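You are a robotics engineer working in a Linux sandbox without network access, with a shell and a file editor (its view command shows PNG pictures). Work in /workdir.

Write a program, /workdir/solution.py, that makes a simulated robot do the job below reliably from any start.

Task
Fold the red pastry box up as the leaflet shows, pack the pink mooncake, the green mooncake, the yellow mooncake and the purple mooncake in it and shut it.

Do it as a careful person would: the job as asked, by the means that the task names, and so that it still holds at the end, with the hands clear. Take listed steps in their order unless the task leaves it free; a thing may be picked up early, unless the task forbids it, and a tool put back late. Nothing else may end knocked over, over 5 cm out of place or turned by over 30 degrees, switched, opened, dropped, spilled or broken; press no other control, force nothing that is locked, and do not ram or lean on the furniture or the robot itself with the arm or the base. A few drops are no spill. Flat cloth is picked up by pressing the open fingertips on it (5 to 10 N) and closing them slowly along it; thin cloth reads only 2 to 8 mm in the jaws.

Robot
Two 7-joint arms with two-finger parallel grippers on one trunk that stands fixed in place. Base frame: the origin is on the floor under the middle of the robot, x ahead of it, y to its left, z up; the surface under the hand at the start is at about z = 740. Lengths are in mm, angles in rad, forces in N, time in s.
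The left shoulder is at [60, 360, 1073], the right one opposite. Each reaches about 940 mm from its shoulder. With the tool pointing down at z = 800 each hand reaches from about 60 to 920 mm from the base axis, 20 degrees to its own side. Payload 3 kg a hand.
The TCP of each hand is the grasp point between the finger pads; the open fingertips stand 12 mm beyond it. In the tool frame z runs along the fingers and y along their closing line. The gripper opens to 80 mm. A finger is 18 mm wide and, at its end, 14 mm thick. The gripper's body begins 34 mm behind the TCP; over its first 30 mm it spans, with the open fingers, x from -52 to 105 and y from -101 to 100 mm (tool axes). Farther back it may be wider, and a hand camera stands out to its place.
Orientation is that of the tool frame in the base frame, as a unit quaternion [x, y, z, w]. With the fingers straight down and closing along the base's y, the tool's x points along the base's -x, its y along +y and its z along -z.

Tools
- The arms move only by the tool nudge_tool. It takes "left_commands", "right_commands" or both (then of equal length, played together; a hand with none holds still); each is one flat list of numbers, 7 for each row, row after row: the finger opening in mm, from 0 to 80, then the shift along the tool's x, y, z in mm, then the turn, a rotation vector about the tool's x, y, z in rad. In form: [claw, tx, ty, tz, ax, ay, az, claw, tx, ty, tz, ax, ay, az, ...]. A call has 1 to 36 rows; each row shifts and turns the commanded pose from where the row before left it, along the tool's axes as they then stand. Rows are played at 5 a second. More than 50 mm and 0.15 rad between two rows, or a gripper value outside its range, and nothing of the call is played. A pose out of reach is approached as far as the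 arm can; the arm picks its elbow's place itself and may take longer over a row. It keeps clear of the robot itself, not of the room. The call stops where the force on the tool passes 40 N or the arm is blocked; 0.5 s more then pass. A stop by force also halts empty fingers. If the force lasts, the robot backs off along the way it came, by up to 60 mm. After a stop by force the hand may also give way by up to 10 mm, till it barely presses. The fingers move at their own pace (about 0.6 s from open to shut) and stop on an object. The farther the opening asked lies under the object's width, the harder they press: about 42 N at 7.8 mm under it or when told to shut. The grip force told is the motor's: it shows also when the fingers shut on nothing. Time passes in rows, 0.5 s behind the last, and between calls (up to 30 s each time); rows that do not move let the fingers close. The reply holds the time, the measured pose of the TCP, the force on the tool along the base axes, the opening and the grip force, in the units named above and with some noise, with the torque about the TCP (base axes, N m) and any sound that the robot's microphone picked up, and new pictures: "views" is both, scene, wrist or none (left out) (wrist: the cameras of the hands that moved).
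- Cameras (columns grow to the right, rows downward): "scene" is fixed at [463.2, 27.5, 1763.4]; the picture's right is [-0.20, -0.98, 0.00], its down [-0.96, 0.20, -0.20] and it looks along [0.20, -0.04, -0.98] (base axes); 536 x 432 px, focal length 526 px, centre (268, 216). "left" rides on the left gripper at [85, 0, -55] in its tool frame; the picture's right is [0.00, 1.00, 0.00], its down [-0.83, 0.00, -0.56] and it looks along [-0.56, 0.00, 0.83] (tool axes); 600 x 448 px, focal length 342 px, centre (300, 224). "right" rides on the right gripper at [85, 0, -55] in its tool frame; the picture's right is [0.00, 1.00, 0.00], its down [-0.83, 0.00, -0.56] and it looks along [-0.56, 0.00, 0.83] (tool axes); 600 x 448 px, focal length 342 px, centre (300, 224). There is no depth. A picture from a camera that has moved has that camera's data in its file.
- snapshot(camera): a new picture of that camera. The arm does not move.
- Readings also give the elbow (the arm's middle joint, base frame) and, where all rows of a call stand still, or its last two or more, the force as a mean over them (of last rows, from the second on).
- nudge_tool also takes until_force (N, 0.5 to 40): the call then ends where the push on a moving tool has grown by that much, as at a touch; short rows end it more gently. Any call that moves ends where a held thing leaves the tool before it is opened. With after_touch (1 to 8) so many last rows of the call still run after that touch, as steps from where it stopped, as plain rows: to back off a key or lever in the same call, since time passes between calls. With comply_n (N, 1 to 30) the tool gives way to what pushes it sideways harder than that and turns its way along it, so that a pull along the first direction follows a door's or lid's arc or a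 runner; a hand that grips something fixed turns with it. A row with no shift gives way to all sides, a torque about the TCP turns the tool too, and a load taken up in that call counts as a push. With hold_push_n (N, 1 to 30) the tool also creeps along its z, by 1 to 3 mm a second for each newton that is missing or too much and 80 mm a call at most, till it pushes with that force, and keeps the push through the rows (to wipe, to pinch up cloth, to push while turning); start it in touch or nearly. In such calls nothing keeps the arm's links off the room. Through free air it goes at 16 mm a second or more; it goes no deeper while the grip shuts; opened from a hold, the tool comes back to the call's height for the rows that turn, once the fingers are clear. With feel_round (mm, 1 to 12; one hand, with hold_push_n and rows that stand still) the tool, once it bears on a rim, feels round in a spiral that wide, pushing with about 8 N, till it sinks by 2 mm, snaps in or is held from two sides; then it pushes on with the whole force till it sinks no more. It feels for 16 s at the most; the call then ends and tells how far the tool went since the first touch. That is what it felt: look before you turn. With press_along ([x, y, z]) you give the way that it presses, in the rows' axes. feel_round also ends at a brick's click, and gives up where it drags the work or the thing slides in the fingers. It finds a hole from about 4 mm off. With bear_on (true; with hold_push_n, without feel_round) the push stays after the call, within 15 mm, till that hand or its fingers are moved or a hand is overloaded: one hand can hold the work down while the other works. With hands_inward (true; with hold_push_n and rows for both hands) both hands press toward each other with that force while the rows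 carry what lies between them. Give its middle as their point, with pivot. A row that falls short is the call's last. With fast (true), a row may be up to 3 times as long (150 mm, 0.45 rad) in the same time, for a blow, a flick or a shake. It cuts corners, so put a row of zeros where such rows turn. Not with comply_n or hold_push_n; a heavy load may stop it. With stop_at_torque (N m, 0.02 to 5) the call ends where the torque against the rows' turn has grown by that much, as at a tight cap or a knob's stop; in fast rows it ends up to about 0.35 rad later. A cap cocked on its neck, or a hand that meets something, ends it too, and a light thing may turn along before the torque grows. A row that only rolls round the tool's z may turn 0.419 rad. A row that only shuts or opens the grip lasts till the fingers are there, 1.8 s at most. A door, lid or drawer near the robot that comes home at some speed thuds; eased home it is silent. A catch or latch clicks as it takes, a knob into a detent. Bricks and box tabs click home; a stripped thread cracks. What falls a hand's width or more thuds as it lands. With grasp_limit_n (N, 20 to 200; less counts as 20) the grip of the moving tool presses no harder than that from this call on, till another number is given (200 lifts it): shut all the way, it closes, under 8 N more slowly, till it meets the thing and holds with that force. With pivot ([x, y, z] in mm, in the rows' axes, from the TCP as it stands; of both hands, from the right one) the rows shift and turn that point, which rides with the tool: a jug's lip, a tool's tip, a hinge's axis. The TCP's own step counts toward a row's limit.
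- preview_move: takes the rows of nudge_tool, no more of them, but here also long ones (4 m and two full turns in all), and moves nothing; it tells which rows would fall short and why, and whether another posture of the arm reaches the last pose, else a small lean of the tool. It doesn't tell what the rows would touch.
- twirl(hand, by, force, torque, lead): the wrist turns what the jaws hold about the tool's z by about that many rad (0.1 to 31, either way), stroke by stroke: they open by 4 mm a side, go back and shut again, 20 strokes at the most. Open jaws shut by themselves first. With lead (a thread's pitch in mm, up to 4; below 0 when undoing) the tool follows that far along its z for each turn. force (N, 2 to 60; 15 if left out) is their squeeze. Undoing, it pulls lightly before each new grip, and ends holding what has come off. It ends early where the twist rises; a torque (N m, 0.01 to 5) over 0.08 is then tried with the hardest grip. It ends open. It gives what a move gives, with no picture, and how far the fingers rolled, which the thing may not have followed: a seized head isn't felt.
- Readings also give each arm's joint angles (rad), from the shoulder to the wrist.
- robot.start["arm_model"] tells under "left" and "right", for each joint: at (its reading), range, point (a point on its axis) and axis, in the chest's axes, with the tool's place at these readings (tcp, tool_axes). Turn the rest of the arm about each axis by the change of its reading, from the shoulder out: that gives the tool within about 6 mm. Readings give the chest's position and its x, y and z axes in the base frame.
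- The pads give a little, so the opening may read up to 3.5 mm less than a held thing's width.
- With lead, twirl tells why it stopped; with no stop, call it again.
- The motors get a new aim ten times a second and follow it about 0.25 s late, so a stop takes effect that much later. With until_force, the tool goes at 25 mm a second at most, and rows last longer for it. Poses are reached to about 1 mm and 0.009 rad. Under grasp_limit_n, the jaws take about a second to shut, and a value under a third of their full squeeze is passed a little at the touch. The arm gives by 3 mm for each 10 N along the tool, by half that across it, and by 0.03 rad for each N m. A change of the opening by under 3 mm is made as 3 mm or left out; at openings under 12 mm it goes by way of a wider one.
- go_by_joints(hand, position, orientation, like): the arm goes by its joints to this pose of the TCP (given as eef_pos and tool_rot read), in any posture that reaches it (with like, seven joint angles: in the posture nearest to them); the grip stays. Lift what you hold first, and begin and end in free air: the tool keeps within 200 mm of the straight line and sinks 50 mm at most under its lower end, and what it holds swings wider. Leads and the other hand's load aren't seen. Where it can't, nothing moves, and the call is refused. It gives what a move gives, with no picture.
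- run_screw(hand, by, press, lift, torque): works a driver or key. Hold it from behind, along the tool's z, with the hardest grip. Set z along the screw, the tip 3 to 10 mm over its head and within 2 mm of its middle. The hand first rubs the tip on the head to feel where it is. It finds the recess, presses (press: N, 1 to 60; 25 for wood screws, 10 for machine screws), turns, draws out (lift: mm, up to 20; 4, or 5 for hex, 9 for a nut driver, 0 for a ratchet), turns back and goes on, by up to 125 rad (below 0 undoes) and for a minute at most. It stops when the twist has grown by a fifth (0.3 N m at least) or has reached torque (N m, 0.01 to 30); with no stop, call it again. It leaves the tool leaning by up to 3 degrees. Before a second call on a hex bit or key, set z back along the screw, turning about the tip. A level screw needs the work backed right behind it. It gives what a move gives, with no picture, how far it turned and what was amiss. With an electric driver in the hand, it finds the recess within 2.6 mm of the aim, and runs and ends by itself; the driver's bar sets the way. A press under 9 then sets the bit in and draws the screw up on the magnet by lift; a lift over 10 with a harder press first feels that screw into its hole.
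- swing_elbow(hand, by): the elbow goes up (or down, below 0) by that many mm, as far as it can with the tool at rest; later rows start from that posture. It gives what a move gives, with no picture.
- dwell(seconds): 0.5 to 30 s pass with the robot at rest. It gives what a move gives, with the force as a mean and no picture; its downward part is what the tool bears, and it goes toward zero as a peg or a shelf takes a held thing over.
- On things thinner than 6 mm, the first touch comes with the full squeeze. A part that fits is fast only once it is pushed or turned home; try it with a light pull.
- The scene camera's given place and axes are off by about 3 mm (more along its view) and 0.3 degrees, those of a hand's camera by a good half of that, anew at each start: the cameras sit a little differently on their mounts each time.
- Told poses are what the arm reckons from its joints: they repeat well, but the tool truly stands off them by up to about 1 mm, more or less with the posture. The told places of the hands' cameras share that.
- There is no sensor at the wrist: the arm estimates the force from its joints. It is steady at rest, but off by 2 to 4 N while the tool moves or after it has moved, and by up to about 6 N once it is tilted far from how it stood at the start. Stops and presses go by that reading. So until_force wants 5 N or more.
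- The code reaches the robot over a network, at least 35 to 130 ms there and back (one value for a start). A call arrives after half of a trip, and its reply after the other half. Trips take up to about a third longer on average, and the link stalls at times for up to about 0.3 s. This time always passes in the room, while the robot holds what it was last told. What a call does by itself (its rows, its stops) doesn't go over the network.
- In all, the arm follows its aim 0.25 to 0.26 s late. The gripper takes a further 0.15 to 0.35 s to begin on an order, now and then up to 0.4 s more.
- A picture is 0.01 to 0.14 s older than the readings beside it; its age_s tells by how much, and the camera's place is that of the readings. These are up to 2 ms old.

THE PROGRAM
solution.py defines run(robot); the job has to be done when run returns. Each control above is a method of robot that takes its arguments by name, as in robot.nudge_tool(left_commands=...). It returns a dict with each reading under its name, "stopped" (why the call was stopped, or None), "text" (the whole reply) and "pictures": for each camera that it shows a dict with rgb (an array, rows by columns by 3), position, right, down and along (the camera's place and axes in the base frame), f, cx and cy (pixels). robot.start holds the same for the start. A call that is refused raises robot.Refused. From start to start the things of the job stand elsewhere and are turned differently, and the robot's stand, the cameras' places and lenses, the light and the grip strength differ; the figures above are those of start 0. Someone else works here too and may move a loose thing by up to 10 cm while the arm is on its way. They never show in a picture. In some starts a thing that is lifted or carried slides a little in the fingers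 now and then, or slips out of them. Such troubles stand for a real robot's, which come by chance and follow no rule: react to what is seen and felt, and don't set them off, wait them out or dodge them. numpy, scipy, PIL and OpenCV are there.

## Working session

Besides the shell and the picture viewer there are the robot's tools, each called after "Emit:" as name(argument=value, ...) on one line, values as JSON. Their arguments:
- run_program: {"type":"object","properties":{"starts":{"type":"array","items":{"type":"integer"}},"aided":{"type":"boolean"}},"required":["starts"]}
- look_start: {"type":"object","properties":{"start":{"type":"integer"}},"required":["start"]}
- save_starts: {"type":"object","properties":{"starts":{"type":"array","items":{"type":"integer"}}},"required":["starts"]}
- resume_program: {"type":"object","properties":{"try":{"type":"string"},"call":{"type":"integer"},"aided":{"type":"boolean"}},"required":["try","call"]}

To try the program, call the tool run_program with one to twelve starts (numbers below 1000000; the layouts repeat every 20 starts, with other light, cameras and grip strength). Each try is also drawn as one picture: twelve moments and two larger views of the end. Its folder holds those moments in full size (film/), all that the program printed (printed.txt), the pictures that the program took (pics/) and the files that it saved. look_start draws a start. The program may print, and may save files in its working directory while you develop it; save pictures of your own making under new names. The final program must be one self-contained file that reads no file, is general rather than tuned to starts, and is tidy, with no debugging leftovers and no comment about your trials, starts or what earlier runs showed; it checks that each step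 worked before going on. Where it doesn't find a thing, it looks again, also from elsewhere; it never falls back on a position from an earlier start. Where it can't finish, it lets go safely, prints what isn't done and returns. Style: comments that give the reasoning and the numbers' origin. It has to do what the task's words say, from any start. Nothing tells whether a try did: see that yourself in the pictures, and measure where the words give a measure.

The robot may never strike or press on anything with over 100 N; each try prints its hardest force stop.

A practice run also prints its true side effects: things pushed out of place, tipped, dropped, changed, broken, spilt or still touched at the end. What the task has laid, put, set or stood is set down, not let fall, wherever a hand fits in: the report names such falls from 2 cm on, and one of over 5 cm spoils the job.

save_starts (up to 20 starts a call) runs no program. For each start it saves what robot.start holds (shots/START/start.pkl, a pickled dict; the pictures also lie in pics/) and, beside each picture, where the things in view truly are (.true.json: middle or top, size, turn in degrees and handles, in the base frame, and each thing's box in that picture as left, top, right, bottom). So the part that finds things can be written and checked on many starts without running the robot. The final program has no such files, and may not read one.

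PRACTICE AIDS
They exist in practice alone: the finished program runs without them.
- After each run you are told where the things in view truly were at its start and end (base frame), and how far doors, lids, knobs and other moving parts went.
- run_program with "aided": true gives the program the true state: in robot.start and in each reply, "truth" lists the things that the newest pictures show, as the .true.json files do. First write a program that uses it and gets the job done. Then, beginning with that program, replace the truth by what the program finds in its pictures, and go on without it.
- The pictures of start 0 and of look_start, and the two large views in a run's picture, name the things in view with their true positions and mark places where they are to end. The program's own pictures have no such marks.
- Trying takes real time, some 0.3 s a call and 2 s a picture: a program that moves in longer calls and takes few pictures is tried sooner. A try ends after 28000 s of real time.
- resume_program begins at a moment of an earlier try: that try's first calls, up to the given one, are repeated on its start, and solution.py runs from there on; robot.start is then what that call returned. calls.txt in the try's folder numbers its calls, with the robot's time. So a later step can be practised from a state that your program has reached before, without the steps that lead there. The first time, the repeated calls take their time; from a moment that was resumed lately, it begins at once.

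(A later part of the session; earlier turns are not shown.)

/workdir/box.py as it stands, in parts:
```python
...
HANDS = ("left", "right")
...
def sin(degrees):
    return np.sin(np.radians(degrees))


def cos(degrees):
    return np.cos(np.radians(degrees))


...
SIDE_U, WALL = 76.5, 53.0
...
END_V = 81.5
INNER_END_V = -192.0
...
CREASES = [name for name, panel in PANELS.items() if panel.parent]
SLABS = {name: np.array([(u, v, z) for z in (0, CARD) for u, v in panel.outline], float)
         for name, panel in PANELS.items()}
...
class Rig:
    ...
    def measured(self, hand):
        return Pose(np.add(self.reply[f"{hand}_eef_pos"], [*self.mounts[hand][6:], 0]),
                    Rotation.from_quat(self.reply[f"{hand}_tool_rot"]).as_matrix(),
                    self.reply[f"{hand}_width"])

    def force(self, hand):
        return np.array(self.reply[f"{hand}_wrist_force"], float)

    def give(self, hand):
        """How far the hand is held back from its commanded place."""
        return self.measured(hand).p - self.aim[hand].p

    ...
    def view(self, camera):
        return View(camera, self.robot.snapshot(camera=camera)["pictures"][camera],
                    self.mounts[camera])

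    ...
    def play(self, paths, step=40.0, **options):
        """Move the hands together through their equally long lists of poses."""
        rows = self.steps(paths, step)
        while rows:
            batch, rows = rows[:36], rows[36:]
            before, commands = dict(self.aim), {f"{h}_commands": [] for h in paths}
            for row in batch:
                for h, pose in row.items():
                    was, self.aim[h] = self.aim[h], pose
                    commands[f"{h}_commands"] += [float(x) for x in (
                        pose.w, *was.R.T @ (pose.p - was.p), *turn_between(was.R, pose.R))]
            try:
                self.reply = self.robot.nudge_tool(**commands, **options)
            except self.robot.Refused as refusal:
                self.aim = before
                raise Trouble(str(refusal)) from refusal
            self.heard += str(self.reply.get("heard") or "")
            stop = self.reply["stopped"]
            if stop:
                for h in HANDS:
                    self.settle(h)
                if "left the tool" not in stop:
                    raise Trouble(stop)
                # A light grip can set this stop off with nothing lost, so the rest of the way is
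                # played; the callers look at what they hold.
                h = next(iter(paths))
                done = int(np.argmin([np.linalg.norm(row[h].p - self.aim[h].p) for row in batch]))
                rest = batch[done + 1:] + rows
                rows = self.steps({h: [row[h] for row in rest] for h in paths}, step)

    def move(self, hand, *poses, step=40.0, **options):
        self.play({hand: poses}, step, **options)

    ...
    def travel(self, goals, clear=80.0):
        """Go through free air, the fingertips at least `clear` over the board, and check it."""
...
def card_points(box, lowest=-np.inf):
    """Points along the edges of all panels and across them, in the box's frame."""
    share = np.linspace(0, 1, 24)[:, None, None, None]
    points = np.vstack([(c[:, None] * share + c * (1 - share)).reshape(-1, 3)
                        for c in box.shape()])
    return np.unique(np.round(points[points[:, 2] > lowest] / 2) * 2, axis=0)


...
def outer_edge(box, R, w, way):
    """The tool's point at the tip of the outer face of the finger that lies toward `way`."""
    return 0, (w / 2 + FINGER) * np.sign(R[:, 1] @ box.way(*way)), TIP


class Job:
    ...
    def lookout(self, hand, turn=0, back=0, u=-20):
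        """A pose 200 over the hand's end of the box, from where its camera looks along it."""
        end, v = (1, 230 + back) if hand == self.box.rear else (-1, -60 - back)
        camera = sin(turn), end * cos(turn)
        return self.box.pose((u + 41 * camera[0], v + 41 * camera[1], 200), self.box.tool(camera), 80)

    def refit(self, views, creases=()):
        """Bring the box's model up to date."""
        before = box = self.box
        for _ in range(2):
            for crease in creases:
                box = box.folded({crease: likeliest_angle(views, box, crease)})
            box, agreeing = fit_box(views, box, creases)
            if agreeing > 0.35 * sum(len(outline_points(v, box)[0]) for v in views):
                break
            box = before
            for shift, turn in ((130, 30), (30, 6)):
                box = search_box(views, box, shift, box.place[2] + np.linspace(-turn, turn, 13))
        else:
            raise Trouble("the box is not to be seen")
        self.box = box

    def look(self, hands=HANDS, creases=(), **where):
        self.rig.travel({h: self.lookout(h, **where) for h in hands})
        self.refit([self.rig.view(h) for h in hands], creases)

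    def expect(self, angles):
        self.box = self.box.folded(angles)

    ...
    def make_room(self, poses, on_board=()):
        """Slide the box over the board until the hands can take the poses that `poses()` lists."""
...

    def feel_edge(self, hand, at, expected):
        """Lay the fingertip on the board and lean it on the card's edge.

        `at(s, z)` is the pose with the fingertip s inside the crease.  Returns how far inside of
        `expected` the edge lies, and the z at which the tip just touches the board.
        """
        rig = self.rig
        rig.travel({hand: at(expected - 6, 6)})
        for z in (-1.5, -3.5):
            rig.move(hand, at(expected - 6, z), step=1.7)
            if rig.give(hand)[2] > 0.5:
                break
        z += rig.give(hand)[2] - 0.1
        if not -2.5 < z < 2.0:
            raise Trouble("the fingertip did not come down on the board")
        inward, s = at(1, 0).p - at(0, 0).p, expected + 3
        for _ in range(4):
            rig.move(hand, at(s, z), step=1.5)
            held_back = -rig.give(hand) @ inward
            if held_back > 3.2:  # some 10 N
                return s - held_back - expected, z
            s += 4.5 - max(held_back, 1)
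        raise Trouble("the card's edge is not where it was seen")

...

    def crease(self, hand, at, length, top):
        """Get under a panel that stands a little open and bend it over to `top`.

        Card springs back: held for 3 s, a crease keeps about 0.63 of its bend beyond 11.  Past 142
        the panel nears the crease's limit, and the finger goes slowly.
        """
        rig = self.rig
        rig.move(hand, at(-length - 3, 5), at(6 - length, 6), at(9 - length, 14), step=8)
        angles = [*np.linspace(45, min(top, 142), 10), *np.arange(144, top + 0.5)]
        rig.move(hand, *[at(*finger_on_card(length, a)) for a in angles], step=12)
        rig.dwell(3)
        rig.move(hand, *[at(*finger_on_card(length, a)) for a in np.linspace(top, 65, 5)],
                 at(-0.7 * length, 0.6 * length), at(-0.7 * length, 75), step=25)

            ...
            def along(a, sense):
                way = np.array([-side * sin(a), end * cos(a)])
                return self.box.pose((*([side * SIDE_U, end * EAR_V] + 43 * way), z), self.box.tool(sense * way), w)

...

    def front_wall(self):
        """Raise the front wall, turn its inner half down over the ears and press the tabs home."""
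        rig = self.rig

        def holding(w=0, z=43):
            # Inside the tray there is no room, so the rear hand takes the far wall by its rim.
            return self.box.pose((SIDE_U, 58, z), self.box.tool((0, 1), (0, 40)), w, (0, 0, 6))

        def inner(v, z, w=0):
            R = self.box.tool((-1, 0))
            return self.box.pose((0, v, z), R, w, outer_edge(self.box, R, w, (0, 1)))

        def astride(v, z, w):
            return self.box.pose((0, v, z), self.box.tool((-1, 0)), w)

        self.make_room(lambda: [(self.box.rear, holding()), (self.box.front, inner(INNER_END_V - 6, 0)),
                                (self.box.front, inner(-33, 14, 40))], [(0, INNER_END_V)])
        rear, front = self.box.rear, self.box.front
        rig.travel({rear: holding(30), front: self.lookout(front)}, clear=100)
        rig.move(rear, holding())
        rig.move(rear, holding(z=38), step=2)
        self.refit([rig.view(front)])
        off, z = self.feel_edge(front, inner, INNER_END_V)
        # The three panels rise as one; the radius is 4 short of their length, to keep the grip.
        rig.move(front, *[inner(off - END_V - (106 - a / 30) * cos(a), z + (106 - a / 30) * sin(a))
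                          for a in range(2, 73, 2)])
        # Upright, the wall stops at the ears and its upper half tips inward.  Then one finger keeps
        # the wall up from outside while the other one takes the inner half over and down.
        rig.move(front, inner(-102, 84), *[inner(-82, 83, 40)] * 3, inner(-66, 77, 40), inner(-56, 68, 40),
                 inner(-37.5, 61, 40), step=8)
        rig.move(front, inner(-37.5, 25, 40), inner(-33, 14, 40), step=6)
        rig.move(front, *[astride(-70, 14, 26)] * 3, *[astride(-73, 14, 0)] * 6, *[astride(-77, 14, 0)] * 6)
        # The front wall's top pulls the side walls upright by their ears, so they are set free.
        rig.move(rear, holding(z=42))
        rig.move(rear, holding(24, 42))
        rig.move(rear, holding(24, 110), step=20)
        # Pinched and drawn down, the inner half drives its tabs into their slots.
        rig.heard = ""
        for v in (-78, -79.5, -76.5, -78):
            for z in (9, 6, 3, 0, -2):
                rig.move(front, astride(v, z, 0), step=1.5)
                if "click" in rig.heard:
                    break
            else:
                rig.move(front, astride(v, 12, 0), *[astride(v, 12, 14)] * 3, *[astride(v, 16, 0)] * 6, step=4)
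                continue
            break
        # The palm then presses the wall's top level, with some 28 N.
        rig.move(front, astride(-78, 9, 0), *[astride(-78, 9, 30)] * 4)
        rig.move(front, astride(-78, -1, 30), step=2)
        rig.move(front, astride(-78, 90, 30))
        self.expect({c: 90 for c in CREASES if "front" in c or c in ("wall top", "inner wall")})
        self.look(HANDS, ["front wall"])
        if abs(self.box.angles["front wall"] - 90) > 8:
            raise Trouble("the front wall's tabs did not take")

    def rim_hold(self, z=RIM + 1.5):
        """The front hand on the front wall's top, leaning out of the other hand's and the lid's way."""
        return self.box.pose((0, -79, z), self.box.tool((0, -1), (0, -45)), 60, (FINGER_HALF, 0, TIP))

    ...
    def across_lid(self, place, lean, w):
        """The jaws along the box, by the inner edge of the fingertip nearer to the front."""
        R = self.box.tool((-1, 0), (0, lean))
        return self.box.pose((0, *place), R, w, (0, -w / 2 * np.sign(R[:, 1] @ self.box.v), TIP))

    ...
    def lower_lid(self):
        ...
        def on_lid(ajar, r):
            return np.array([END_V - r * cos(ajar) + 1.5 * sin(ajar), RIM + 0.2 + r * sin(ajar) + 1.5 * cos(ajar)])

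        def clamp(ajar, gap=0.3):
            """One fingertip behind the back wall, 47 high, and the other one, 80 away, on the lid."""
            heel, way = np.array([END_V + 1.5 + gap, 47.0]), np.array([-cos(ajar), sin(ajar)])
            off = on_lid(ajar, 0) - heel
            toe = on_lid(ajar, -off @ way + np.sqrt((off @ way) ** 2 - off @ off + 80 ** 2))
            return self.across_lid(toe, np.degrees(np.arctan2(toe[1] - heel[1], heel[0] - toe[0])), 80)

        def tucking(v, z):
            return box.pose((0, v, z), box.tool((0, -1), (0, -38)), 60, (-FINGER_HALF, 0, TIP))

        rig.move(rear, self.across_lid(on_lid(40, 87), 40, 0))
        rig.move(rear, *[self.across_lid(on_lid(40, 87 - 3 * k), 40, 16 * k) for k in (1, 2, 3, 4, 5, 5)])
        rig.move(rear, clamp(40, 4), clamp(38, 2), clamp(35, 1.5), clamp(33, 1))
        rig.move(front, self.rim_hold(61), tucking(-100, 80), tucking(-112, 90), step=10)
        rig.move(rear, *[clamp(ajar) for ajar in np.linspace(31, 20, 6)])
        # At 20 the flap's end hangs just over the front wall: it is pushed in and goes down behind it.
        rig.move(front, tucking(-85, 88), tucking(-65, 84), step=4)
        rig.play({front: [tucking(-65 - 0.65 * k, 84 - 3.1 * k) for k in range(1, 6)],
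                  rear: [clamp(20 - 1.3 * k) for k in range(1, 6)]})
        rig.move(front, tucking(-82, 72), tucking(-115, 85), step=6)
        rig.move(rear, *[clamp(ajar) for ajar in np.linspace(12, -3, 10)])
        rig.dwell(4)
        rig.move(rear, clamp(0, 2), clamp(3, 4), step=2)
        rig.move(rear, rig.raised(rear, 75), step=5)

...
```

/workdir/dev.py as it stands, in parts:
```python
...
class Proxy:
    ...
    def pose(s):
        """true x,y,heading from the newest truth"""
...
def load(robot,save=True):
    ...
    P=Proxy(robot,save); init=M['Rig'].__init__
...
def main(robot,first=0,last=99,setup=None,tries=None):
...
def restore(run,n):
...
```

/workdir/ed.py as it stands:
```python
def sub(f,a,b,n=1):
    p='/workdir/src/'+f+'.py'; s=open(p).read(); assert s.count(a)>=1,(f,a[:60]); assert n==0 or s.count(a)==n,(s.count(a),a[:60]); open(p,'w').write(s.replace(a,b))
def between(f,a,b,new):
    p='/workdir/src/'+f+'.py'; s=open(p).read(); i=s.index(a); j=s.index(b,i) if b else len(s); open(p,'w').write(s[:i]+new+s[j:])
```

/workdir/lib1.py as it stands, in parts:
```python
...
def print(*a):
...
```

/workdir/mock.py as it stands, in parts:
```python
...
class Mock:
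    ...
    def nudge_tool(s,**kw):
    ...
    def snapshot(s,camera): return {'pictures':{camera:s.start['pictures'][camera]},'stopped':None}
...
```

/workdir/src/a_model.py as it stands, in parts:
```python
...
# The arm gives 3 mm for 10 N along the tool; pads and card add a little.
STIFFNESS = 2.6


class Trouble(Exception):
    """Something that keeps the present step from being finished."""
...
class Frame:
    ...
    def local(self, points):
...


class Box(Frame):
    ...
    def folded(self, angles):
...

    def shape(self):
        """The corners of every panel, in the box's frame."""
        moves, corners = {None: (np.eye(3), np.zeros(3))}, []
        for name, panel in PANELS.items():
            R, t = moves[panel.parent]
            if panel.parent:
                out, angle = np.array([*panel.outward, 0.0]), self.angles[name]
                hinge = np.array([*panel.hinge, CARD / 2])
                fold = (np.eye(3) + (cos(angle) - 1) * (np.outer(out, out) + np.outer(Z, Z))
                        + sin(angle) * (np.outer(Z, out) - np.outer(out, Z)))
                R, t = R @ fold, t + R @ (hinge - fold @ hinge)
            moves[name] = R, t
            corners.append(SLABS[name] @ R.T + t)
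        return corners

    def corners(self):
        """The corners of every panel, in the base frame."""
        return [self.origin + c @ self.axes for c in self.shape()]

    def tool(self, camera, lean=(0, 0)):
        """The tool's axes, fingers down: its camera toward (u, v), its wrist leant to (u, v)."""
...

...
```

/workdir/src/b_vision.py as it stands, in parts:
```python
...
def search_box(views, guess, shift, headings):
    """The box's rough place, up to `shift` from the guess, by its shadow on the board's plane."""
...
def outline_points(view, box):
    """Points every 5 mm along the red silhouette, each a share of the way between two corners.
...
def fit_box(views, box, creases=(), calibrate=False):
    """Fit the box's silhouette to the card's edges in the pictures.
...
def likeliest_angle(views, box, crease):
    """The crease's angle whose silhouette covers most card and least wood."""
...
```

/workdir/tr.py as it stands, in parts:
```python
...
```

```bash
cd /workdir && python3 - <<'E'
from ed import *
between('e_job','    def refit(self, views, creases=()):','    def look(self','''    def refit(self, views, creases=()):
        """Bring the box's model up to date.  It may have been moved, so it is also searched for."""
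        found = self.box
        for shift, turn in ((130, 30), (30, 6)):
            found = search_box(views, found, shift, found.place[2] + np.linspace(-turn, turn, 13))
        fits = []
        for box, favour in ((self.box, 1.2), (found, 1.0)):
            for crease in creases:
                box = box.folded({crease: likeliest_angle(views, box, crease)})
            box, agreeing = fit_box(views, box, creases)
            fits.append((favour * agreeing, box))
        agreeing, box = max(fits, key=lambda fit: fit[0])
        # The hands hide up to two thirds of the outline.
        if agreeing < 0.25 * sum(len(outline_points(view, box)[0]) for view in views):
            raise Trouble("the box is not to be seen")
        self.box = box

''')
sub('c_rig','self.robot.nudge_tool(**commands, **options)','self.robot.nudge_tool(**commands, **options, grasp_limit_n=GRIP)')
sub('a_model','''STIFFNESS = 2.6
''','''STIFFNESS = 2.6
# The lightest grip on offer.  It holds card well, and lets it slide in the jaws at some 25 N.
GRIP = 20.0
''')
E
./mk; cat > solution.py <<'E'
import sys; sys.path.insert(0,'/workdir')
import dev,numpy as np
def run(robot):
    M,P=dev.load(robot,False); job=M['Job'](P); dev.restore('061_start5',110)(M,P,job); rig=job.rig; Z=M['Z']; oe=M['outer_edge']; sin,cos=M['sin'],M['cos']
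    rear,front=job.box.rear,job.box.front
    holding=lambda w=0,z=43: job.box.pose((76.5, 58, z), job.box.tool((0, 1), (0, 40)), w, (0, 0, 6))
    rig.travel({rear: holding(30), front: job.lookout(front)}, clear=100)
    rig.move(rear, holding()); rig.move(rear, holding(z=38), step=2)
    for u,lean,da in ((0,0,2),(0,6,2),(55,0,2),(55,6,2),(0,0,5),(0,6,5),(55,6,5)):
        def at(v,z):
            R=job.box.tool((-1,0),(0,lean)); return job.box.pose((u,v,z),R,0,oe(job.box,R,0,(0,1)))
        o=[]
        for push in (2,3.5,5):
            try:
                job.look([front])
                rig.travel({front:at(-198,6)})
                for z in (-1.5,-3.5):
                    rig.move(front,at(-198,z),step=1.7)
                    if rig.give(front)[2]>.5: break
                z+=rig.give(front)[2]-.1
                rig.move(front,at(-192+push+2,z),step=1.5); hb=-rig.give(front)@job.box.v; F=-rig.force(front)@job.box.v; hr=rig.give(rear)@job.box.v
                r=110.5-push-2
                rig.move(front,*[at(-81.5-r*cos(a),z+r*sin(a)) for a in np.arange(da,10.5,da)])
                o.append('z%.1f hb%.1f/%.1f F%.0f: %.1f %.1f %.1f F%.0f dz%.1f|'%(z,hb,hr,F,*[P.T[k]['now'] for k in ('FW','WT','IW')],-rig.force(front)@job.box.v,rig.give(front)[2]))
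                rig.move(front,at(-200,20),at(-200,40))
            except M['Trouble'] as t: o.append(str(t)[:30])
        print(u,lean,da,*o)
E
```

```text
(no output)
```

Emit:
resume_program(try="061_start5", call=110, aided=true)

```text
start 5: the program ran to its end; ended at 572 s after 150 calls; force stops 0; side effects: pastry box left side is still touched; picture: runs/068_start5/film.png
truly, at the start (base frame, mm): red pastry box middle [562.0, 80.0, 750.0], turned -179.0 degrees; pink mooncake middle [520.0, 307.0, 760.0], turned -91.0 degrees; red pastry box inside top [562.0, 79.0, 752.0], turned -179.0 degrees; green mooncake middle [597.0, -290.0, 760.0], turned 36.0 degrees; yellow mooncake middle [818.0, 183.0, 751.0], turned -34.0 degrees; purple mooncake middle [698.0, -333.0, 760.0], turned 116.0 degrees; red pastry box inner wall middle [558.0, 248.0, 750.0], turned to 0.0 degrees (shut 90.0, open 0.0); red pastry box lid flap middle [568.0, -229.0, 750.0], turned to 0.0 degrees (shut 90.0, open 0.0); red pastry box wall top middle [559.0, 218.0, 750.0], turned to -0.0 degrees (shut 90.0, open 0.0); red pastry box front wall middle [559.0, 188.0, 750.0], turned to -0.0 degrees (shut 90.0, open 0.0); red pastry box right lid wing middle [474.0, -136.0, 750.0], turned to 0.0 degrees (shut 90.0, open 0.0); red pastry box right front ear middle [456.0, 186.0, 750.0], turned to -0.0 degrees (shut 90.0, open 0.0); red pastry box lid middle [566.0, -131.0, 750.0], turned to 0.0 degrees (shut 90.0, open 0.0); red pastry box left front ear middle [662.0, 190.0, 750.0], turned to -0.0 degrees (shut 90.0, open 0.0); red pastry box left lid wing middle [659.0, -132.0, 750.0], turned to 0.0 degrees (shut 90.0, open 0.0); red pastry box right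 side middle [459.0, 78.0, 750.0], turned to -0.0 degrees (shut 90.0, open 0.0)
truly, at the end (base frame, mm): red pastry box middle [567.0, 79.0, 750.0], turned -179.0 degrees; red pastry box inside top [567.0, 78.0, 752.0], turned -179.0 degrees; yellow mooncake middle [818.0, 183.0, 751.0], turned -34.0 degrees; purple mooncake middle [698.0, -332.0, 760.0], turned 116.0 degrees; red pastry box left back ear middle [616.0, -2.0, 777.0], turned to 81.2 degrees (shut 90.0, open 0.0); red pastry box left side middle [643.0, 81.0, 777.0], turned to 89.9 degrees (shut 90.0, open 0.0); red pastry box inner wall middle [563.0, 247.0, 751.0], turned to 0.6 degrees (shut 90.0, open 0.0); maple pastry board middle [564.0, -13.0, 744.0], turned -89.0 degrees; red pastry box back wall middle [569.0, -29.0, 750.0], turned to 0.0 degrees (shut 90.0, open 0.0); red pastry box wall top middle [564.0, 217.0, 751.0], turned to 0.4 degrees (shut 90.0, open 0.0); red pastry box right back ear middle [521.0, -4.0, 777.0], turned to 81.7 degrees (shut 90.0, open 0.0); red pastry box front wall middle [565.0, 187.0, 750.0], turned to 0.0 degrees (shut 90.0, open 0.0); red pastry box left front ear middle [613.0, 163.0, 777.0], turned to 80.9 degrees (shut 90.0, open 0.0); red pastry box left lid wing middle [664.0, -133.0, 751.0], turned to 0.1 degrees (shut 90.0, open 0.0); red pastry box right side middle [490.0, 78.0, 777.0], turned to 89.2 degrees (shut 90.0, open 0.0); red pastry box right front ear middle [517.0, 161.0, 777.0], turned to 81.1 degrees (shut 90.0, open 0.0)
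truly, parts that move: red pastry box inner wall turns from 90 (shut) to 0 (open) degrees: 0 at the start, 0 to 5.8 on the way, 0.6 at the end; red pastry box lid flap turns from 90 (shut) to 0 (open) degrees: 0 at the start, 0 to 0 on the way, 0 at the end; red pastry box wall top turns from 90 (shut) to 0 (open) degrees: -0 at the start, -0.1 to 6.2 on the way, 0.4 at the end; red pastry box front wall turns from 90 (shut) to 0 (open) degrees: -0 at the start, -0.4 to 6.5 on the way, 0 at the end; red pastry box right lid wing turns from 90 (shut) to 0 (open) degrees: 0 at the start, 0 to 0.1 on the way, 0.1 at the end; red pastry box right front ear turns from 90 (shut) to 0 (open) degrees: -0 at the start, -46.8 to 142.8 on the way, 81.1 at the end; red pastry box lid turns from 90 (shut) to 0 (open) degrees: 0 at the start, 0 to 1.2 on the way, -0 at the end; red pastry box left front ear turns from 90 (shut) to 0 (open) degrees: -0 at the start, -9.9 to 142.2 on the way, 80.9 at the end
0 0 2 z0.5 hb1.7/-0.0 F6: 6.5 3.6 3.1 F3 dz0.1| z0.3 hb3.0/0.5 F8: 6.3 4.5 3.9 F3 dz-0.0| z0.4 hb4.0/1.7 F10: 5.6 4.5 4.0 F6 dz-0.7|
0 6 2 z0.3 hb2.8/0.7 F6: 5.9 4.0 3.5 F4 dz-1.1| z0.1 hb3.9/0.7 F12: 5.8 4.2 3.6 F6 dz-0.9| z0.5 hb4.0/2.3 F10: 5.5 5.1 4.6 F8 dz0.4|
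55 0 2 z0.3 hb4.3/1.8 F9: 4.9 5.2 4.7 F6 dz-0.3| z0.3 hb4.7/2.6 F11: 3.8 6.2 5.7 F8 dz0.1| z0.3 hb5.5/2.8 F12: 3.9 6.2 5.8 F8 dz0.5|
55 6 2 z0.3 hb4.2/1.6 F10: 5.6 4.5 4.0 F6 dz0.0| z0.3 hb4.7/2.7 F12: 4.3 5.4 5.0 F7 dz-0.6| z0.5 hb6.0/2.6 F11: 4.1 5.8 5.3 F8 dz0.0|
0 0 5 z0.3 hb2.3/0.8 F6: 6.5 4.0 3.5 F4 dz0.1| z0.3 hb3.8/0.7 F9: 6.0 4.1 3.5 F5 dz-0.7| z0.3 hb3.2/2.0 F10: 5.2 4.7 4.2 F6 dz-0.7|
0 6 5 z0.3 hb1.9/1.1 F8: 6.5 3.9 3.3 F5 dz-0.2| z0.3 hb2.8/1.5 F9: 6.3 4.0 3.4 F4 dz-0.4| z0.3 hb3.3/2.1 F8: 5.8 4.2 3.6 F4 dz-0.8|
55 6 5 z0.3 hb3.5/1.9 F9: 5.8 4.6 4.1 F4 dz0.3| z0.3 hb4.5/2.5 F9: 5.1 4.8 4.3 F8 dz-0.3| z0.4 hb4.3/3.5 F10: 4.2 6.2 5.8 F9 dz1.2|
```

```bash
cd /workdir && sed -n 115,122p runs/061_start5/calls.txt | cut -c1-260; cat > solution.py <<'E'
import sys; sys.path.insert(0,'/workdir')
import dev,numpy as np
def run(robot):
    M,P=dev.load(robot,False); job=M['Job'](P); dev.restore('061_start5',114)(M,P,job); rig=job.rig; Z=M['Z']; oe=M['outer_edge']; sin,cos=M['sin'],M['cos']
    rear,front=job.box.rear,job.box.front
    def at(v,z):
        R=job.box.tool((-1,0)); return job.box.pose((0,v,z),R,0,oe(job.box,R,0,(0,1)))
    rig.aim[front]=rig.aim[front]._replace(w=0)
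    P.snapshot(camera='scene'); P.snapshot(camera=front)
    p=job.box.local(rig.measured(front).p); v=p[1]+13.5; z=p[2]-12; print('tip',v,z)
    off=v+192; z=0.3
    for a0 in range(2,50,6):
        rig.move(front,*[at(off-81.5-(106-a/30)*cos(a),z+(106-a/30)*sin(a)) for a in (a0,a0+2,a0+4)])
        print(a0+4,*[P.T[k]['now'] for k in ('FW','WT','IW')],'F',np.round(rig.force(front)@job.box.axes.T),'give',np.round(rig.give(front)@job.box.axes.T,1),P.T['box']['centre'])
E
```

```text
115 255.1 s nudge_tool
116 256.7 s nudge_tool
117 258.7 s nudge_tool
118 259.9 s nudge_tool
119 260.9 s nudge_tool
120 261.9 s nudge_tool
121 269.7 s nudge_tool
122 272.9 s nudge_tool
```

Emit:
resume_program(try="061_start5", call=120, aided=true)

```text
start 5: the program ran to its end; ended at 272 s after 10 calls; force stops 0; side effects: pastry box left side is still touched; picture: runs/069_start5/film.png
truly, at the start (base frame, mm): red pastry box middle [562.0, 80.0, 750.0], turned -179.0 degrees; pink mooncake middle [520.0, 307.0, 760.0], turned -91.0 degrees; red pastry box inside top [562.0, 79.0, 752.0], turned -179.0 degrees; green mooncake middle [597.0, -290.0, 760.0], turned 36.0 degrees; yellow mooncake middle [818.0, 183.0, 751.0], turned -34.0 degrees; purple mooncake middle [698.0, -333.0, 760.0], turned 116.0 degrees; red pastry box inner wall middle [558.0, 248.0, 750.0], turned to 0.0 degrees (shut 90.0, open 0.0); red pastry box lid flap middle [568.0, -229.0, 750.0], turned to 0.0 degrees (shut 90.0, open 0.0); red pastry box wall top middle [559.0, 218.0, 750.0], turned to -0.0 degrees (shut 90.0, open 0.0); red pastry box front wall middle [559.0, 188.0, 750.0], turned to -0.0 degrees (shut 90.0, open 0.0); red pastry box right lid wing middle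 [474.0, -136.0, 750.0], turned to 0.0 degrees (shut 90.0, open 0.0); red pastry box right front ear middle [456.0, 186.0, 750.0], turned to -0.0 degrees (shut 90.0, open 0.0); red pastry box lid middle [566.0, -131.0, 750.0], turned to 0.0 degrees (shut 90.0, open 0.0); red pastry box left front ear middle [662.0, 190.0, 750.0], turned to -0.0 degrees (shut 90.0, open 0.0); red pastry box left lid wing middle [659.0, -132.0, 750.0], turned to 0.0 degrees (shut 90.0, open 0.0); red pastry box right side middle [459.0, 78.0, 750.0], turned to -0.0 degrees (shut 90.0, open 0.0)
truly, at the end (base frame, mm): red pastry box middle [568.0, 80.0, 750.0], turned -179.0 degrees; pink mooncake middle [521.0, 307.0, 760.0], turned -91.0 degrees; red pastry box inside top [568.0, 78.0, 752.0], turned -179.0 degrees; yellow mooncake middle [818.0, 183.0, 751.0], turned -34.0 degrees; purple mooncake middle [698.0, -332.0, 760.0], turned 116.0 degrees; red pastry box left back ear middle [617.0, -2.0, 777.0], turned to 81.3 degrees (shut 90.0, open 0.0); red pastry box left side middle [645.0, 82.0, 777.0], turned to 89.9 degrees (shut 90.0, open 0.0); red pastry box inner wall middle [565.0, 247.0, 756.0], turned to -1.6 degrees (shut 90.0, open 0.0); red pastry box wall top middle [565.0, 218.0, 751.0], turned to 10.1 degrees (shut 90.0, open 0.0); red pastry box front wall middle [566.0, 188.0, 750.0], turned to 0.0 degrees (shut 90.0, open 0.0); red pastry box back wall middle [570.0, -28.0, 750.0], turned to 0.0 degrees (shut 90.0, open 0.0); maple pastry board middle [565.0, -13.0, 744.0], turned -89.0 degrees; red pastry box right front ear middle [518.0, 162.0, 777.0], turned to 81.2 degrees (shut 90.0, open 0.0); red pastry box left front ear middle [614.0, 164.0, 777.0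], turned to 81.0 degrees (shut 90.0, open 0.0); red pastry box right back ear middle [522.0, -3.0, 777.0], turned to 81.7 degrees (shut 90.0, open 0.0); red pastry box right side middle [491.0, 79.0, 777.0], turned to 89.2 degrees (shut 90.0, open 0.0)
truly, parts that move: red pastry box inner wall turns from 90 (shut) to 0 (open) degrees: 0 at the start, -1.6 to 14.8 on the way, -1.6 at the end; red pastry box lid flap turns from 90 (shut) to 0 (open) degrees: 0 at the start, 0 to 0 on the way, 0 at the end; red pastry box wall top turns from 90 (shut) to 0 (open) degrees: -0 at the start, -0 to 32.9 on the way, 10.1 at the end; red pastry box front wall turns from 90 (shut) to 0 (open) degrees: -0 at the start, -0.2 to 12.9 on the way, 0 at the end; red pastry box right lid wing turns from 90 (shut) to 0 (open) degrees: 0 at the start, 0 to 0.1 on the way, 0.1 at the end; red pastry box right front ear turns from 90 (shut) to 0 (open) degrees: -0 at the start, -0 to 81.2 on the way, 81.2 at the end; red pastry box lid turns from 90 (shut) to 0 (open) degrees: 0 at the start, 0 to 0 on the way, -0 at the end; red pastry box left front ear turns from 90 (shut) to 0 (open) degrees: -0 at the start, -0 to 81 on the way, 81 at the end
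tip -185.56580720734763 0.8999999999999773
6 2.0 3.9 3.7 F [ -4. -13.   3.] give [-0.6 -1.1 -0.1] [569.0, 74.0, 750.0]
12 1.3 10.7 10.5 F [ -5. -12.   2.] give [-0.1 -0.2  0.1] [569.0, 74.0, 750.0]
18 3.5 14.9 14.5 F [ -2. -10.   2.] give [0.3 0.8 0.7] [569.0, 74.0, 750.0]
24 6.7 21.1 14.8 F [ -2. -10.   2.] give [0.4 1.9 1.5] [569.0, 74.0, 750.0]
30 9.4 27.2 14.8 F [-1. -5.  1.] give [0.1 2.1 0.7] [569.0, 75.0, 750.0]
36 12.9 32.9 14.8 F [-1. -5.  1.] give [0.6 3.4 0.8] [569.0, 76.0, 750.0]
42 0.0 10.1 -1.6 F [-0. -0. -2.] give [0.7 4.2 0.7] [568.0, 80.0, 750.0]
48 0.0 10.1 -1.6 F [ 1. -2.  0.] give [1.  4.2 0.7] [568.0, 80.0, 750.0]
```

```bash
cd /workdir && python3 - <<'E'
from ed import *
sub('a_model','''        return [self.origin + c @ self.axes for c in self.shape()]''','''        return [self.origin + c @ self.axes for c in self.shape().values()]''')
sub('a_model','''        moves, corners = {None: (np.eye(3), np.zeros(3))}, []''','''        moves, corners = {None: (np.eye(3), np.zeros(3))}, {}''')
sub('a_model','''            corners.append(SLABS[name] @ R.T + t)''','''            corners[name] = SLABS[name] @ R.T + t''')
sub('d_plan','for c in box.shape()])','for c in box.shape().values()])')
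between('e_job','    def feel_edge(self','    def crease(self','''    def feel_edge(self, hand, at, expected, force):
        """Lay the fingertip on the board and lean it on the card's edge with about this force.

        `at(s, z)` is the pose with the fingertip s inside the crease.  Returns how far inside of
        `expected` the edge lies, and the z at which the tip just touches the board.
        """
        rig = self.rig
        rig.travel({hand: at(expected - 6, 6)})
        for z in (-1.5, -3.5):
            rig.move(hand, at(expected - 6, z), step=1.7)
            if rig.give(hand)[2] > 0.5:
                break
        z += rig.give(hand)[2] - 0.1
        if not -2.5 < z < 2.0:
            raise Trouble("the fingertip did not come down on the board")
        # The hand's lag tells the force more finely than the force reading: 1 mm for 3 N.
        inward, lag, s, held_back = at(1, 0).p - at(0, 0).p, force / 3, expected - 0.5, 0
        for _ in range(4):
            s += lag + 1 - max(held_back, 0)
            rig.move(hand, at(s, z), step=1.5)
            held_back = -rig.give(hand) @ inward
            if held_back > lag:
                break
        if held_back < 1.5:
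            raise Trouble("the card's edge is not where it was seen")
        return s - held_back - expected, z

    def prise(self, hand, at, length):
        """Lift a flat panel to 45 by leaning on its edge, which the finger takes along."""
        off, z = self.feel_edge(hand, at, -length, 9)
        self.rig.move(hand, *[at(off - length * cos(a) + 6 * (1 - a / 140), z + length * sin(a))
                              for a in range(3, 49, 3)])

''')
between('e_job','    def front_wall(self):','    def rim_hold(self','''    def front_wall(self):
        """Raise the front wall, turn its inner half down over the ears and press the tabs home."""
        rig = self.rig

        def holding(w=0, z=43):
            # Inside the tray there is no room, so the rear hand takes the far wall by its rim.
            return self.box.pose((SIDE_U, 58, z), self.box.tool((0, 1), (0, 40)), w, (0, 0, 6))

        def inner(v, z, w=0):
            R = self.box.tool((-1, 0))
            return self.box.pose((0, v, z), R, w, outer_edge(self.box, R, w, (0, 1)))

        self.make_room(lambda: [(self.box.rear, holding()), (self.box.front, inner(INNER_END_V - 6, 0)),
                                (self.box.front, inner(-33, 14, 40))], [(0, INNER_END_V)])
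        rear, front = self.box.rear, self.box.front
        rig.travel({rear: holding(30), front: self.lookout(front)}, clear=100)
        rig.move(rear, holding())
        rig.move(rear, holding(z=38), step=2)
        self.refit([rig.view(front)], ["front wall", "wall top"])
        _, end_v, end_z = self.box.shape()["inner wall"][0]
        if end_z < 20:
            # A harder push would curl the three panels up instead of lifting them as one.
            first, (off, z) = 2, self.feel_edge(front, inner, INNER_END_V, 5)
        else:
            first, off, z = np.degrees(np.arctan2(end_z - 14, -END_V - end_v)), 0, 0
            rig.travel({front: inner(end_v - 14, end_z - 14)})
        # The radius is 4 short of the panels' length, so that the finger keeps leaning on them.
        rig.move(front, *[inner(off - END_V - (106 - a / 30) * cos(a), z + (106 - a / 30) * sin(a))
                          for a in np.arange(first, 73, 2)])
        if likeliest_angle([rig.view(front)], self.box, "front wall") < 35:
            raise Trouble("the front wall slipped off the finger")
        # Upright, the wall stops at the ears and its upper half tips inward.  Then one finger keeps
        # the wall up from outside while the other one takes the inner half over and down.
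        rig.move(front, inner(-102, 84), *[inner(-82, 83, 40)] * 3, inner(-66, 77, 40), inner(-56, 68, 40),
                 inner(-37.5, 61, 40), step=8)
        rig.move(front, inner(-37.5, 25, 40), inner(-33, 14, 40), step=6)
        rig.move(front, *[self.astride(14, 26, -70)] * 3, *[self.astride(14, 0, -73)] * 8,
                 *[self.astride(14, 0)] * 6)
        # The front wall's top pulls the side walls upright by their ears, so they are set free.
        rig.move(rear, holding(z=42))
        rig.move(rear, holding(24, 42))
        rig.move(rear, holding(24, 110), step=20)
        self.seat_tabs()
        self.expect({c: 90 for c in CREASES if "front" in c or c in ("wall top", "inner wall")})
        self.look(HANDS, ["front wall"])
        if abs(self.box.angles["front wall"] - 90) > 8:
            raise Trouble("the front wall's tabs did not take")

    def astride(self, z, w, v=-77):
        """The fingers on either side of the doubled front wall; at z = 10.5 the palm meets its top."""
        return self.box.pose((0, v, z), self.box.tool((-1, 0)), w)

    def seat_tabs(self):
        """Drive the inner wall's two tabs into their slots; they click at about 25 N."""
        rig, hand = self.rig, self.box.front

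        def bear_down(w, force):
            for z in np.arange(7.5, -7, -1.5):
                rig.move(hand, self.astride(z, w), step=2)
                if rig.force(hand)[2] > force:
                    break
            return z

        rig.heard = ""
        for force in (26, 29, 31):
            # Pinched, the tabs stand over their slots and are drawn in; then, with the jaws a
            # little open, the palm presses the wall's top level.
            bear_down(0, force)
            rig.move(hand, self.astride(14, 0), step=4)
            rig.move(hand, self.astride(14, 14))
            z = bear_down(14, force)
            if rig.heard.count("click") >= 2:
                break
            rig.move(hand, self.astride(z, 0))
        rig.move(hand, self.astride(14, rig.aim[hand].w), step=4)
        rig.move(hand, self.astride(14, 24))
        rig.move(hand, self.astride(90, 24), step=20)

''')
sub('f_pack','''        rig.move(rear, self.across_lid(on_lid(40, 87), 40, 0))
        rig.move(rear, *[self.across_lid(on_lid(40, 87 - 3 * k), 40, 16 * k) for k in (1, 2, 3, 4, 5, 5)])
        rig.move(rear, clamp(40, 4), clamp(38, 2), clamp(35, 1.5), clamp(33, 1))
''','''        # The hand leans less than the lid while it opens, so that the heel passes over the crease.
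        rig.move(rear, self.across_lid(on_lid(40, 87), 40, 0))
        rig.move(rear, *[self.across_lid(on_lid(40, 87 - 3 * k), 40 - 1.6 * k, 16 * k) for k in (1, 2, 3, 4, 5, 5)])
        rig.move(rear, clamp(40, 6), clamp(40, 4), clamp(38, 2), clamp(35, 1.5), clamp(33, 1), step=5)
''')
sub('f_pack','''        rig.move(front, tucking(-82, 72), tucking(-115, 85), step=6)
        rig.move(rear, *[clamp(ajar) for ajar in np.linspace(12, -3, 10)])
''','''        rig.move(rear, clamp(12), clamp(10.5), clamp(9.5))
        rig.move(front, tucking(-82, 72), tucking(-115, 85), step=6)
        rig.move(rear, *[clamp(ajar) for ajar in np.linspace(8, -3, 8)])
''')
E
./mk; cat smoke.py | head -30; timeout 500 python3 smoke.py 5 2>&1 | tail -8
cat > solution.py <<'E'
import sys; sys.path.insert(0,'/workdir')
import dev
def run(robot): dev.main(robot)
E
cp solution.py whole.py
```

```text
# runs every step's code on the mock, with sensing stubbed, to catch plain errors
import os,sys,numpy as np,time
from mock import Mock
from tr import *
from outl import pose
import dev
n=int(sys.argv[1]); m=Mock(n); T=truth(n); x,y,a=pose(T); os.makedirs('/tmp/mock',exist_ok=True); os.chdir('/tmp/mock'); os.system('rm -f /tmp/mock/*')
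M,P=dev.load(m,False); Job=M['Job']; job=Job(P); Z=M['Z']
V=[job.rig.view(c) for c in ('scene','left','right')]
job.box=M['Box'](x,y,a+90); job.board=M['find_board'](V,job.box); job.leaflet=M['find_leaflet'](V,job.board)
job.cakes={c:np.array(T[c+' mooncake']['centre']) for c in M['CAKES'] if c+' mooncake' in T}
job.cakes.setdefault('green',np.array([500,-350,760.]))
Job.refit=lambda s,v,c=():0; Job.note_cakes=lambda s,v:s.cakes; Job.sighting=lambda s,v,c:s.cakes[c]; Job.check_held=lambda s,c:None
M['Rig'].view=lambda s,c:None; M['Rig'].force=lambda s,h:Z*20

Job.feel_edge=lambda s,h,at,e:(s.rig.travel({h:at(e-6,6)}),(0,0))[1]
plan=M['plan_place']; out=[]
def plan2(*a):
    t=time.time(); r=plan(*a)
    if r: out.append('%s:%.0f,%.0f,%.0f'%(cur,r[0].real,r[0].imag,np.degrees(r[1])))
    if M.get('LACK') and not r and M['LACK'][0]>1: out.append('%s LACK %.0f %s'%(cur,*M['LACK']))
    return r
M['plan_place']=plan2
give=M['Rig'].give; M['Rig'].give=lambda s,h: give(s,h)+(2*job.box.v if name=="shutting the box" else 0)
play=M['Rig'].play; worst=[0,0]
def play2(s,paths,*a,**k):
    for h,ps in paths.items():
        for p in ps: worst[0]=max(worst[0],M['stretch'](h,p.p,p.R[:,2])); worst[1]=max(worst[1],abs(M['twist'](h,p)))
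    play(s,paths,*a,**k); s.heard+='click'
    if name.startswith("packing") and ps[-1].w==54: job.cakes[name.split()[2]]=ps[-1].p*[1,1,0]+763*Z
    ~~~~~~~~~~~~~~~^^^^^^^^^^^^^^^^^^^^^^^^^^^^^^^^^^^^^^^^^^^^^^^^^^^^^^^^^^^^^^^^^^^
  File "/workdir/box.py", line 984, in side_panel
    self.prise(front, prising, length)
    ~~~~~~~~~~^^^^^^^^^^^^^^^^^^^^^^^^
  File "/workdir/box.py", line 940, in prise
    off, z = self.feel_edge(hand, at, -length, 9)
             ~~~~~~~~~~~~~~^^^^^^^^^^^^^^^^^^^^^^
TypeError: <lambda>() takes 4 positional arguments but 5 were given
```

```bash
cd /workdir && sed -i 's/Job.feel_edge=lambda s,h,at,e:/M["likeliest_angle"]=lambda *a:90\nJob.feel_edge=lambda s,h,at,e,f:/' smoke.py && timeout 550 python3 smoke.py 5 2>&1 | tail -4
```

```text
5 317 7:-8,0,4 8:-12,0,-2 8!697,73 10:0,10,-2 13!698,70
```

Emit:
run_program(starts=[5,9], aided=true)

```text
start 5: the program ran to its end; ended at 847 s after 446 calls; force stops 0; side effects: none; picture: runs/070_start5/film.png
truly, at the start (base frame, mm): red pastry box middle [562.0, 80.0, 750.0], turned -179.0 degrees; pink mooncake middle [520.0, 307.0, 760.0], turned -91.0 degrees; red pastry box inside top [562.0, 79.0, 752.0], turned -179.0 degrees; green mooncake middle [597.0, -290.0, 760.0], turned 36.0 degrees; yellow mooncake middle [818.0, 183.0, 751.0], turned -34.0 degrees; purple mooncake middle [698.0, -333.0, 760.0], turned 116.0 degrees; red pastry box inner wall middle [558.0, 248.0, 750.0], turned to 0.0 degrees (shut 90.0, open 0.0); red pastry box lid flap middle [568.0, -229.0, 750.0], turned to 0.0 degrees (shut 90.0, open 0.0); red pastry box wall top middle [559.0, 218.0, 750.0], turned to -0.0 degrees (shut 90.0, open 0.0); red pastry box front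 wall middle [559.0, 188.0, 750.0], turned to -0.0 degrees (shut 90.0, open 0.0); red pastry box right lid wing middle [474.0, -136.0, 750.0], turned to 0.0 degrees (shut 90.0, open 0.0); red pastry box right front ear middle [456.0, 186.0, 750.0], turned to -0.0 degrees (shut 90.0, open 0.0); red pastry box lid middle [566.0, -131.0, 750.0], turned to 0.0 degrees (shut 90.0, open 0.0); red pastry box left front ear middle [662.0, 190.0, 750.0], turned to -0.0 degrees (shut 90.0, open 0.0); red pastry box left lid wing middle [659.0, -132.0, 750.0], turned to 0.0 degrees (shut 90.0, open 0.0); red pastry box right side middle [459.0, 78.0, 750.0], turned to -0.0 degrees (shut 90.0, open 0.0)
truly, at the end (base frame, mm): red pastry box wall top middle [549.0, 154.0, 804.0], turned to 89.6 degrees (shut 90.0, open 0.0); red pastry box lid flap middle [549.0, 146.0, 785.0], turned to 88.4 degrees (shut 90.0, open 0.0); red pastry box front wall middle [549.0, 158.0, 777.0], turned to 89.5 degrees (shut 90.0, open 0.0); red pastry box inner wall middle [549.0, 151.0, 777.0], turned to 89.6 degrees (shut 90.0, open 0.0); red pastry box lid middle [550.0, 69.0, 805.0], turned to 91.2 degrees (shut 90.0, open 0.0); red pastry box right lid wing middle [478.0, 72.0, 785.0], turned to 90.6 degrees (shut 90.0, open 0.0); red pastry box right side middle [473.0, 75.0, 777.0], turned to 90.7 degrees (shut 90.0, open 0.0); red pastry box left lid wing middle [620.0, 73.0, 785.0], turned to 94.4 degrees (shut 90.0, open 0.0); red pastry box left side middle [625.0, 77.0, 777.0], turned to 91.4 degrees (shut 90.0, open 0.0); red pastry box back wall middle [551.0, -7.0, 777.0], turned to 87.6 degrees (shut 90.0, open 0.0); maple pastry board middle [565.0, -14.0, 744.0], turned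 -89.0 degrees; pastry box leaflet middle [889.0, -101.0, 873.0], turned -101.0 degrees
truly, parts that move: red pastry box inner wall turns from 90 (shut) to 0 (open) degrees: 0 at the start, -1.4 to 109.1 on the way, 89.6 at the end; red pastry box lid flap turns from 90 (shut) to 0 (open) degrees: 0 at the start, -0.1 to 144.8 on the way, 88.4 at the end; red pastry box wall top turns from 90 (shut) to 0 (open) degrees: -0 at the start, -0.1 to 97 on the way, 89.6 at the end; red pastry box front wall turns from 90 (shut) to 0 (open) degrees: -0 at the start, -0.1 to 90.6 on the way, 89.5 at the end; red pastry box right lid wing turns from 90 (shut) to 0 (open) degrees: 0 at the start, 0 to 163.8 on the way, 90.6 at the end; red pastry box right front ear turns from 90 (shut) to 0 (open) degrees: -0 at the start, -53 to 139 on the way, 89.6 at the end; red pastry box lid turns from 90 (shut) to 0 (open) degrees: 0 at the start, -3.3 to 92.7 on the way, 91.2 at the end; red pastry box left front ear turns from 90 (shut) to 0 (open) degrees: -0 at the start, -12.7 to 142.8 on the way, 89.6 at the end
the front wall: the front wall slipped off the finger

start 9: the program ran to its end; ended at 807 s after 445 calls; force stops 0; side effects: none; picture: runs/070_start9/film.png
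truly, at the start (base frame, mm): red pastry box middle [562.0, 203.0, 750.0], turned -179.0 degrees; pink mooncake middle [457.0, 459.0, 760.0], turned 132.0 degrees; red pastry box inside top [562.0, 201.0, 752.0], turned -179.0 degrees; green mooncake middle [543.0, -248.0, 760.0], turned -122.0 degrees; yellow mooncake middle [664.0, 446.0, 760.0], turned -27.0 degrees; purple mooncake middle [618.0, -170.0, 760.0], turned -161.0 degrees; red pastry box right lid wing middle [471.0, -12.0, 750.0], turned to 0.0 degrees (shut 90.0, open 0.0); red pastry box lid middle [564.0, -8.0, 750.0], turned to 0.0 degrees (shut 90.0, open 0.0); red pastry box lid flap middle [565.0, -106.0, 750.0], turned to 0.0 degrees (shut 90.0, open 0.0); red pastry box right back ear middle [460.0, 95.0, 750.0], turned to 0.0 degrees (shut 90.0, open 0.0); red pastry box right front ear middle [458.0, 310.0, 750.0], turned to -0.0 degrees (shut 90.0, open 0.0); red pastry box back wall middle [563.0, 95.0, 750.0], turned to -0.0 degrees (shut 90.0, open 0.0); red pastry box left lid wing middle [656.0, -11.0, 750.0], turned to 0.0 degrees (shut 90.0, open 0.0); maple pastry board middle [563.0, 109.0, 744.0], turned -89.0 degrees; red pastry box wall top middle [560.0, 341.0, 750.0], turned to -0.0 degrees (shut 90.0, open 0.0); red pastry box right side middle [459.0, 202.0, 750.0], turned to -0.0 degrees (shut 90.0, open 0.0)
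truly, at the end (base frame, mm): red pastry box inside top [497.0, 220.0, 752.0], turned 179.0 degrees; red pastry box wall top middle [499.0, 300.0, 803.0], turned to 90.6 degrees (shut 90.0, open 0.0); red pastry box front wall middle [499.0, 303.0, 777.0], turned to 89.5 degrees (shut 90.0, open 0.0); red pastry box inner wall middle [499.0, 296.0, 777.0], turned to 88.7 degrees (shut 90.0, open 0.0); red pastry box lid flap middle [499.0, 292.0, 775.0], turned to 85.1 degrees (shut 90.0, open 0.0); red pastry box lid middle [497.0, 214.0, 800.0], turned to 94.7 degrees (shut 90.0, open 0.0); red pastry box right lid wing middle [425.0, 218.0, 780.0], turned to 90.4 degrees (shut 90.0, open 0.0); red pastry box right side middle [420.0, 223.0, 777.0], turned to 89.7 degrees (shut 90.0, open 0.0); red pastry box left lid wing middle [567.0, 215.0, 780.0], turned to 94.2 degrees (shut 90.0, open 0.0); red pastry box left side middle [574.0, 220.0, 777.0], turned to 90.1 degrees (shut 90.0, open 0.0); red pastry box back wall middle [495.0, 139.0, 777.0], turned to 87.8 degrees (shut 90.0, open 0.0); maple pastry board middle [563.0, 109.0, 744.0], turned -89.0 degrees; pastry box leaflet middle [880.0, 162.0, 873.0], turned -99.0 degrees
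truly, parts that move: red pastry box right lid wing turns from 90 (shut) to 0 (open) degrees: 0 at the start, 0 to 162.2 on the way, 90.4 at the end; red pastry box lid turns from 90 (shut) to 0 (open) degrees: 0 at the start, -2.9 to 94.7 on the way, 94.7 at the end; red pastry box lid flap turns from 90 (shut) to 0 (open) degrees: 0 at the start, -0.1 to 128.3 on the way, 85.1 at the end; red pastry box right back ear turns from 90 (shut) to 0 (open) degrees: 0 at the start, -40.2 to 160.7 on the way, 89.5 at the end; red pastry box right front ear turns from 90 (shut) to 0 (open) degrees: -0 at the start, -39.8 to 144.2 on the way, 89.6 at the end; red pastry box back wall turns from 90 (shut) to 0 (open) degrees: -0 at the start, -3.5 to 90.6 on the way, 87.8 at the end; red pastry box left lid wing turns from 90 (shut) to 0 (open) degrees: 0 at the start, 0 to 161.8 on the way, 94.2 at the end; red pastry box wall top turns from 90 (shut) to 0 (open) degrees: -0 at the start, -0 to 97.9 on the way, 90.6 at the end
packing the pink mooncake: the pink mooncake is not where it was
```

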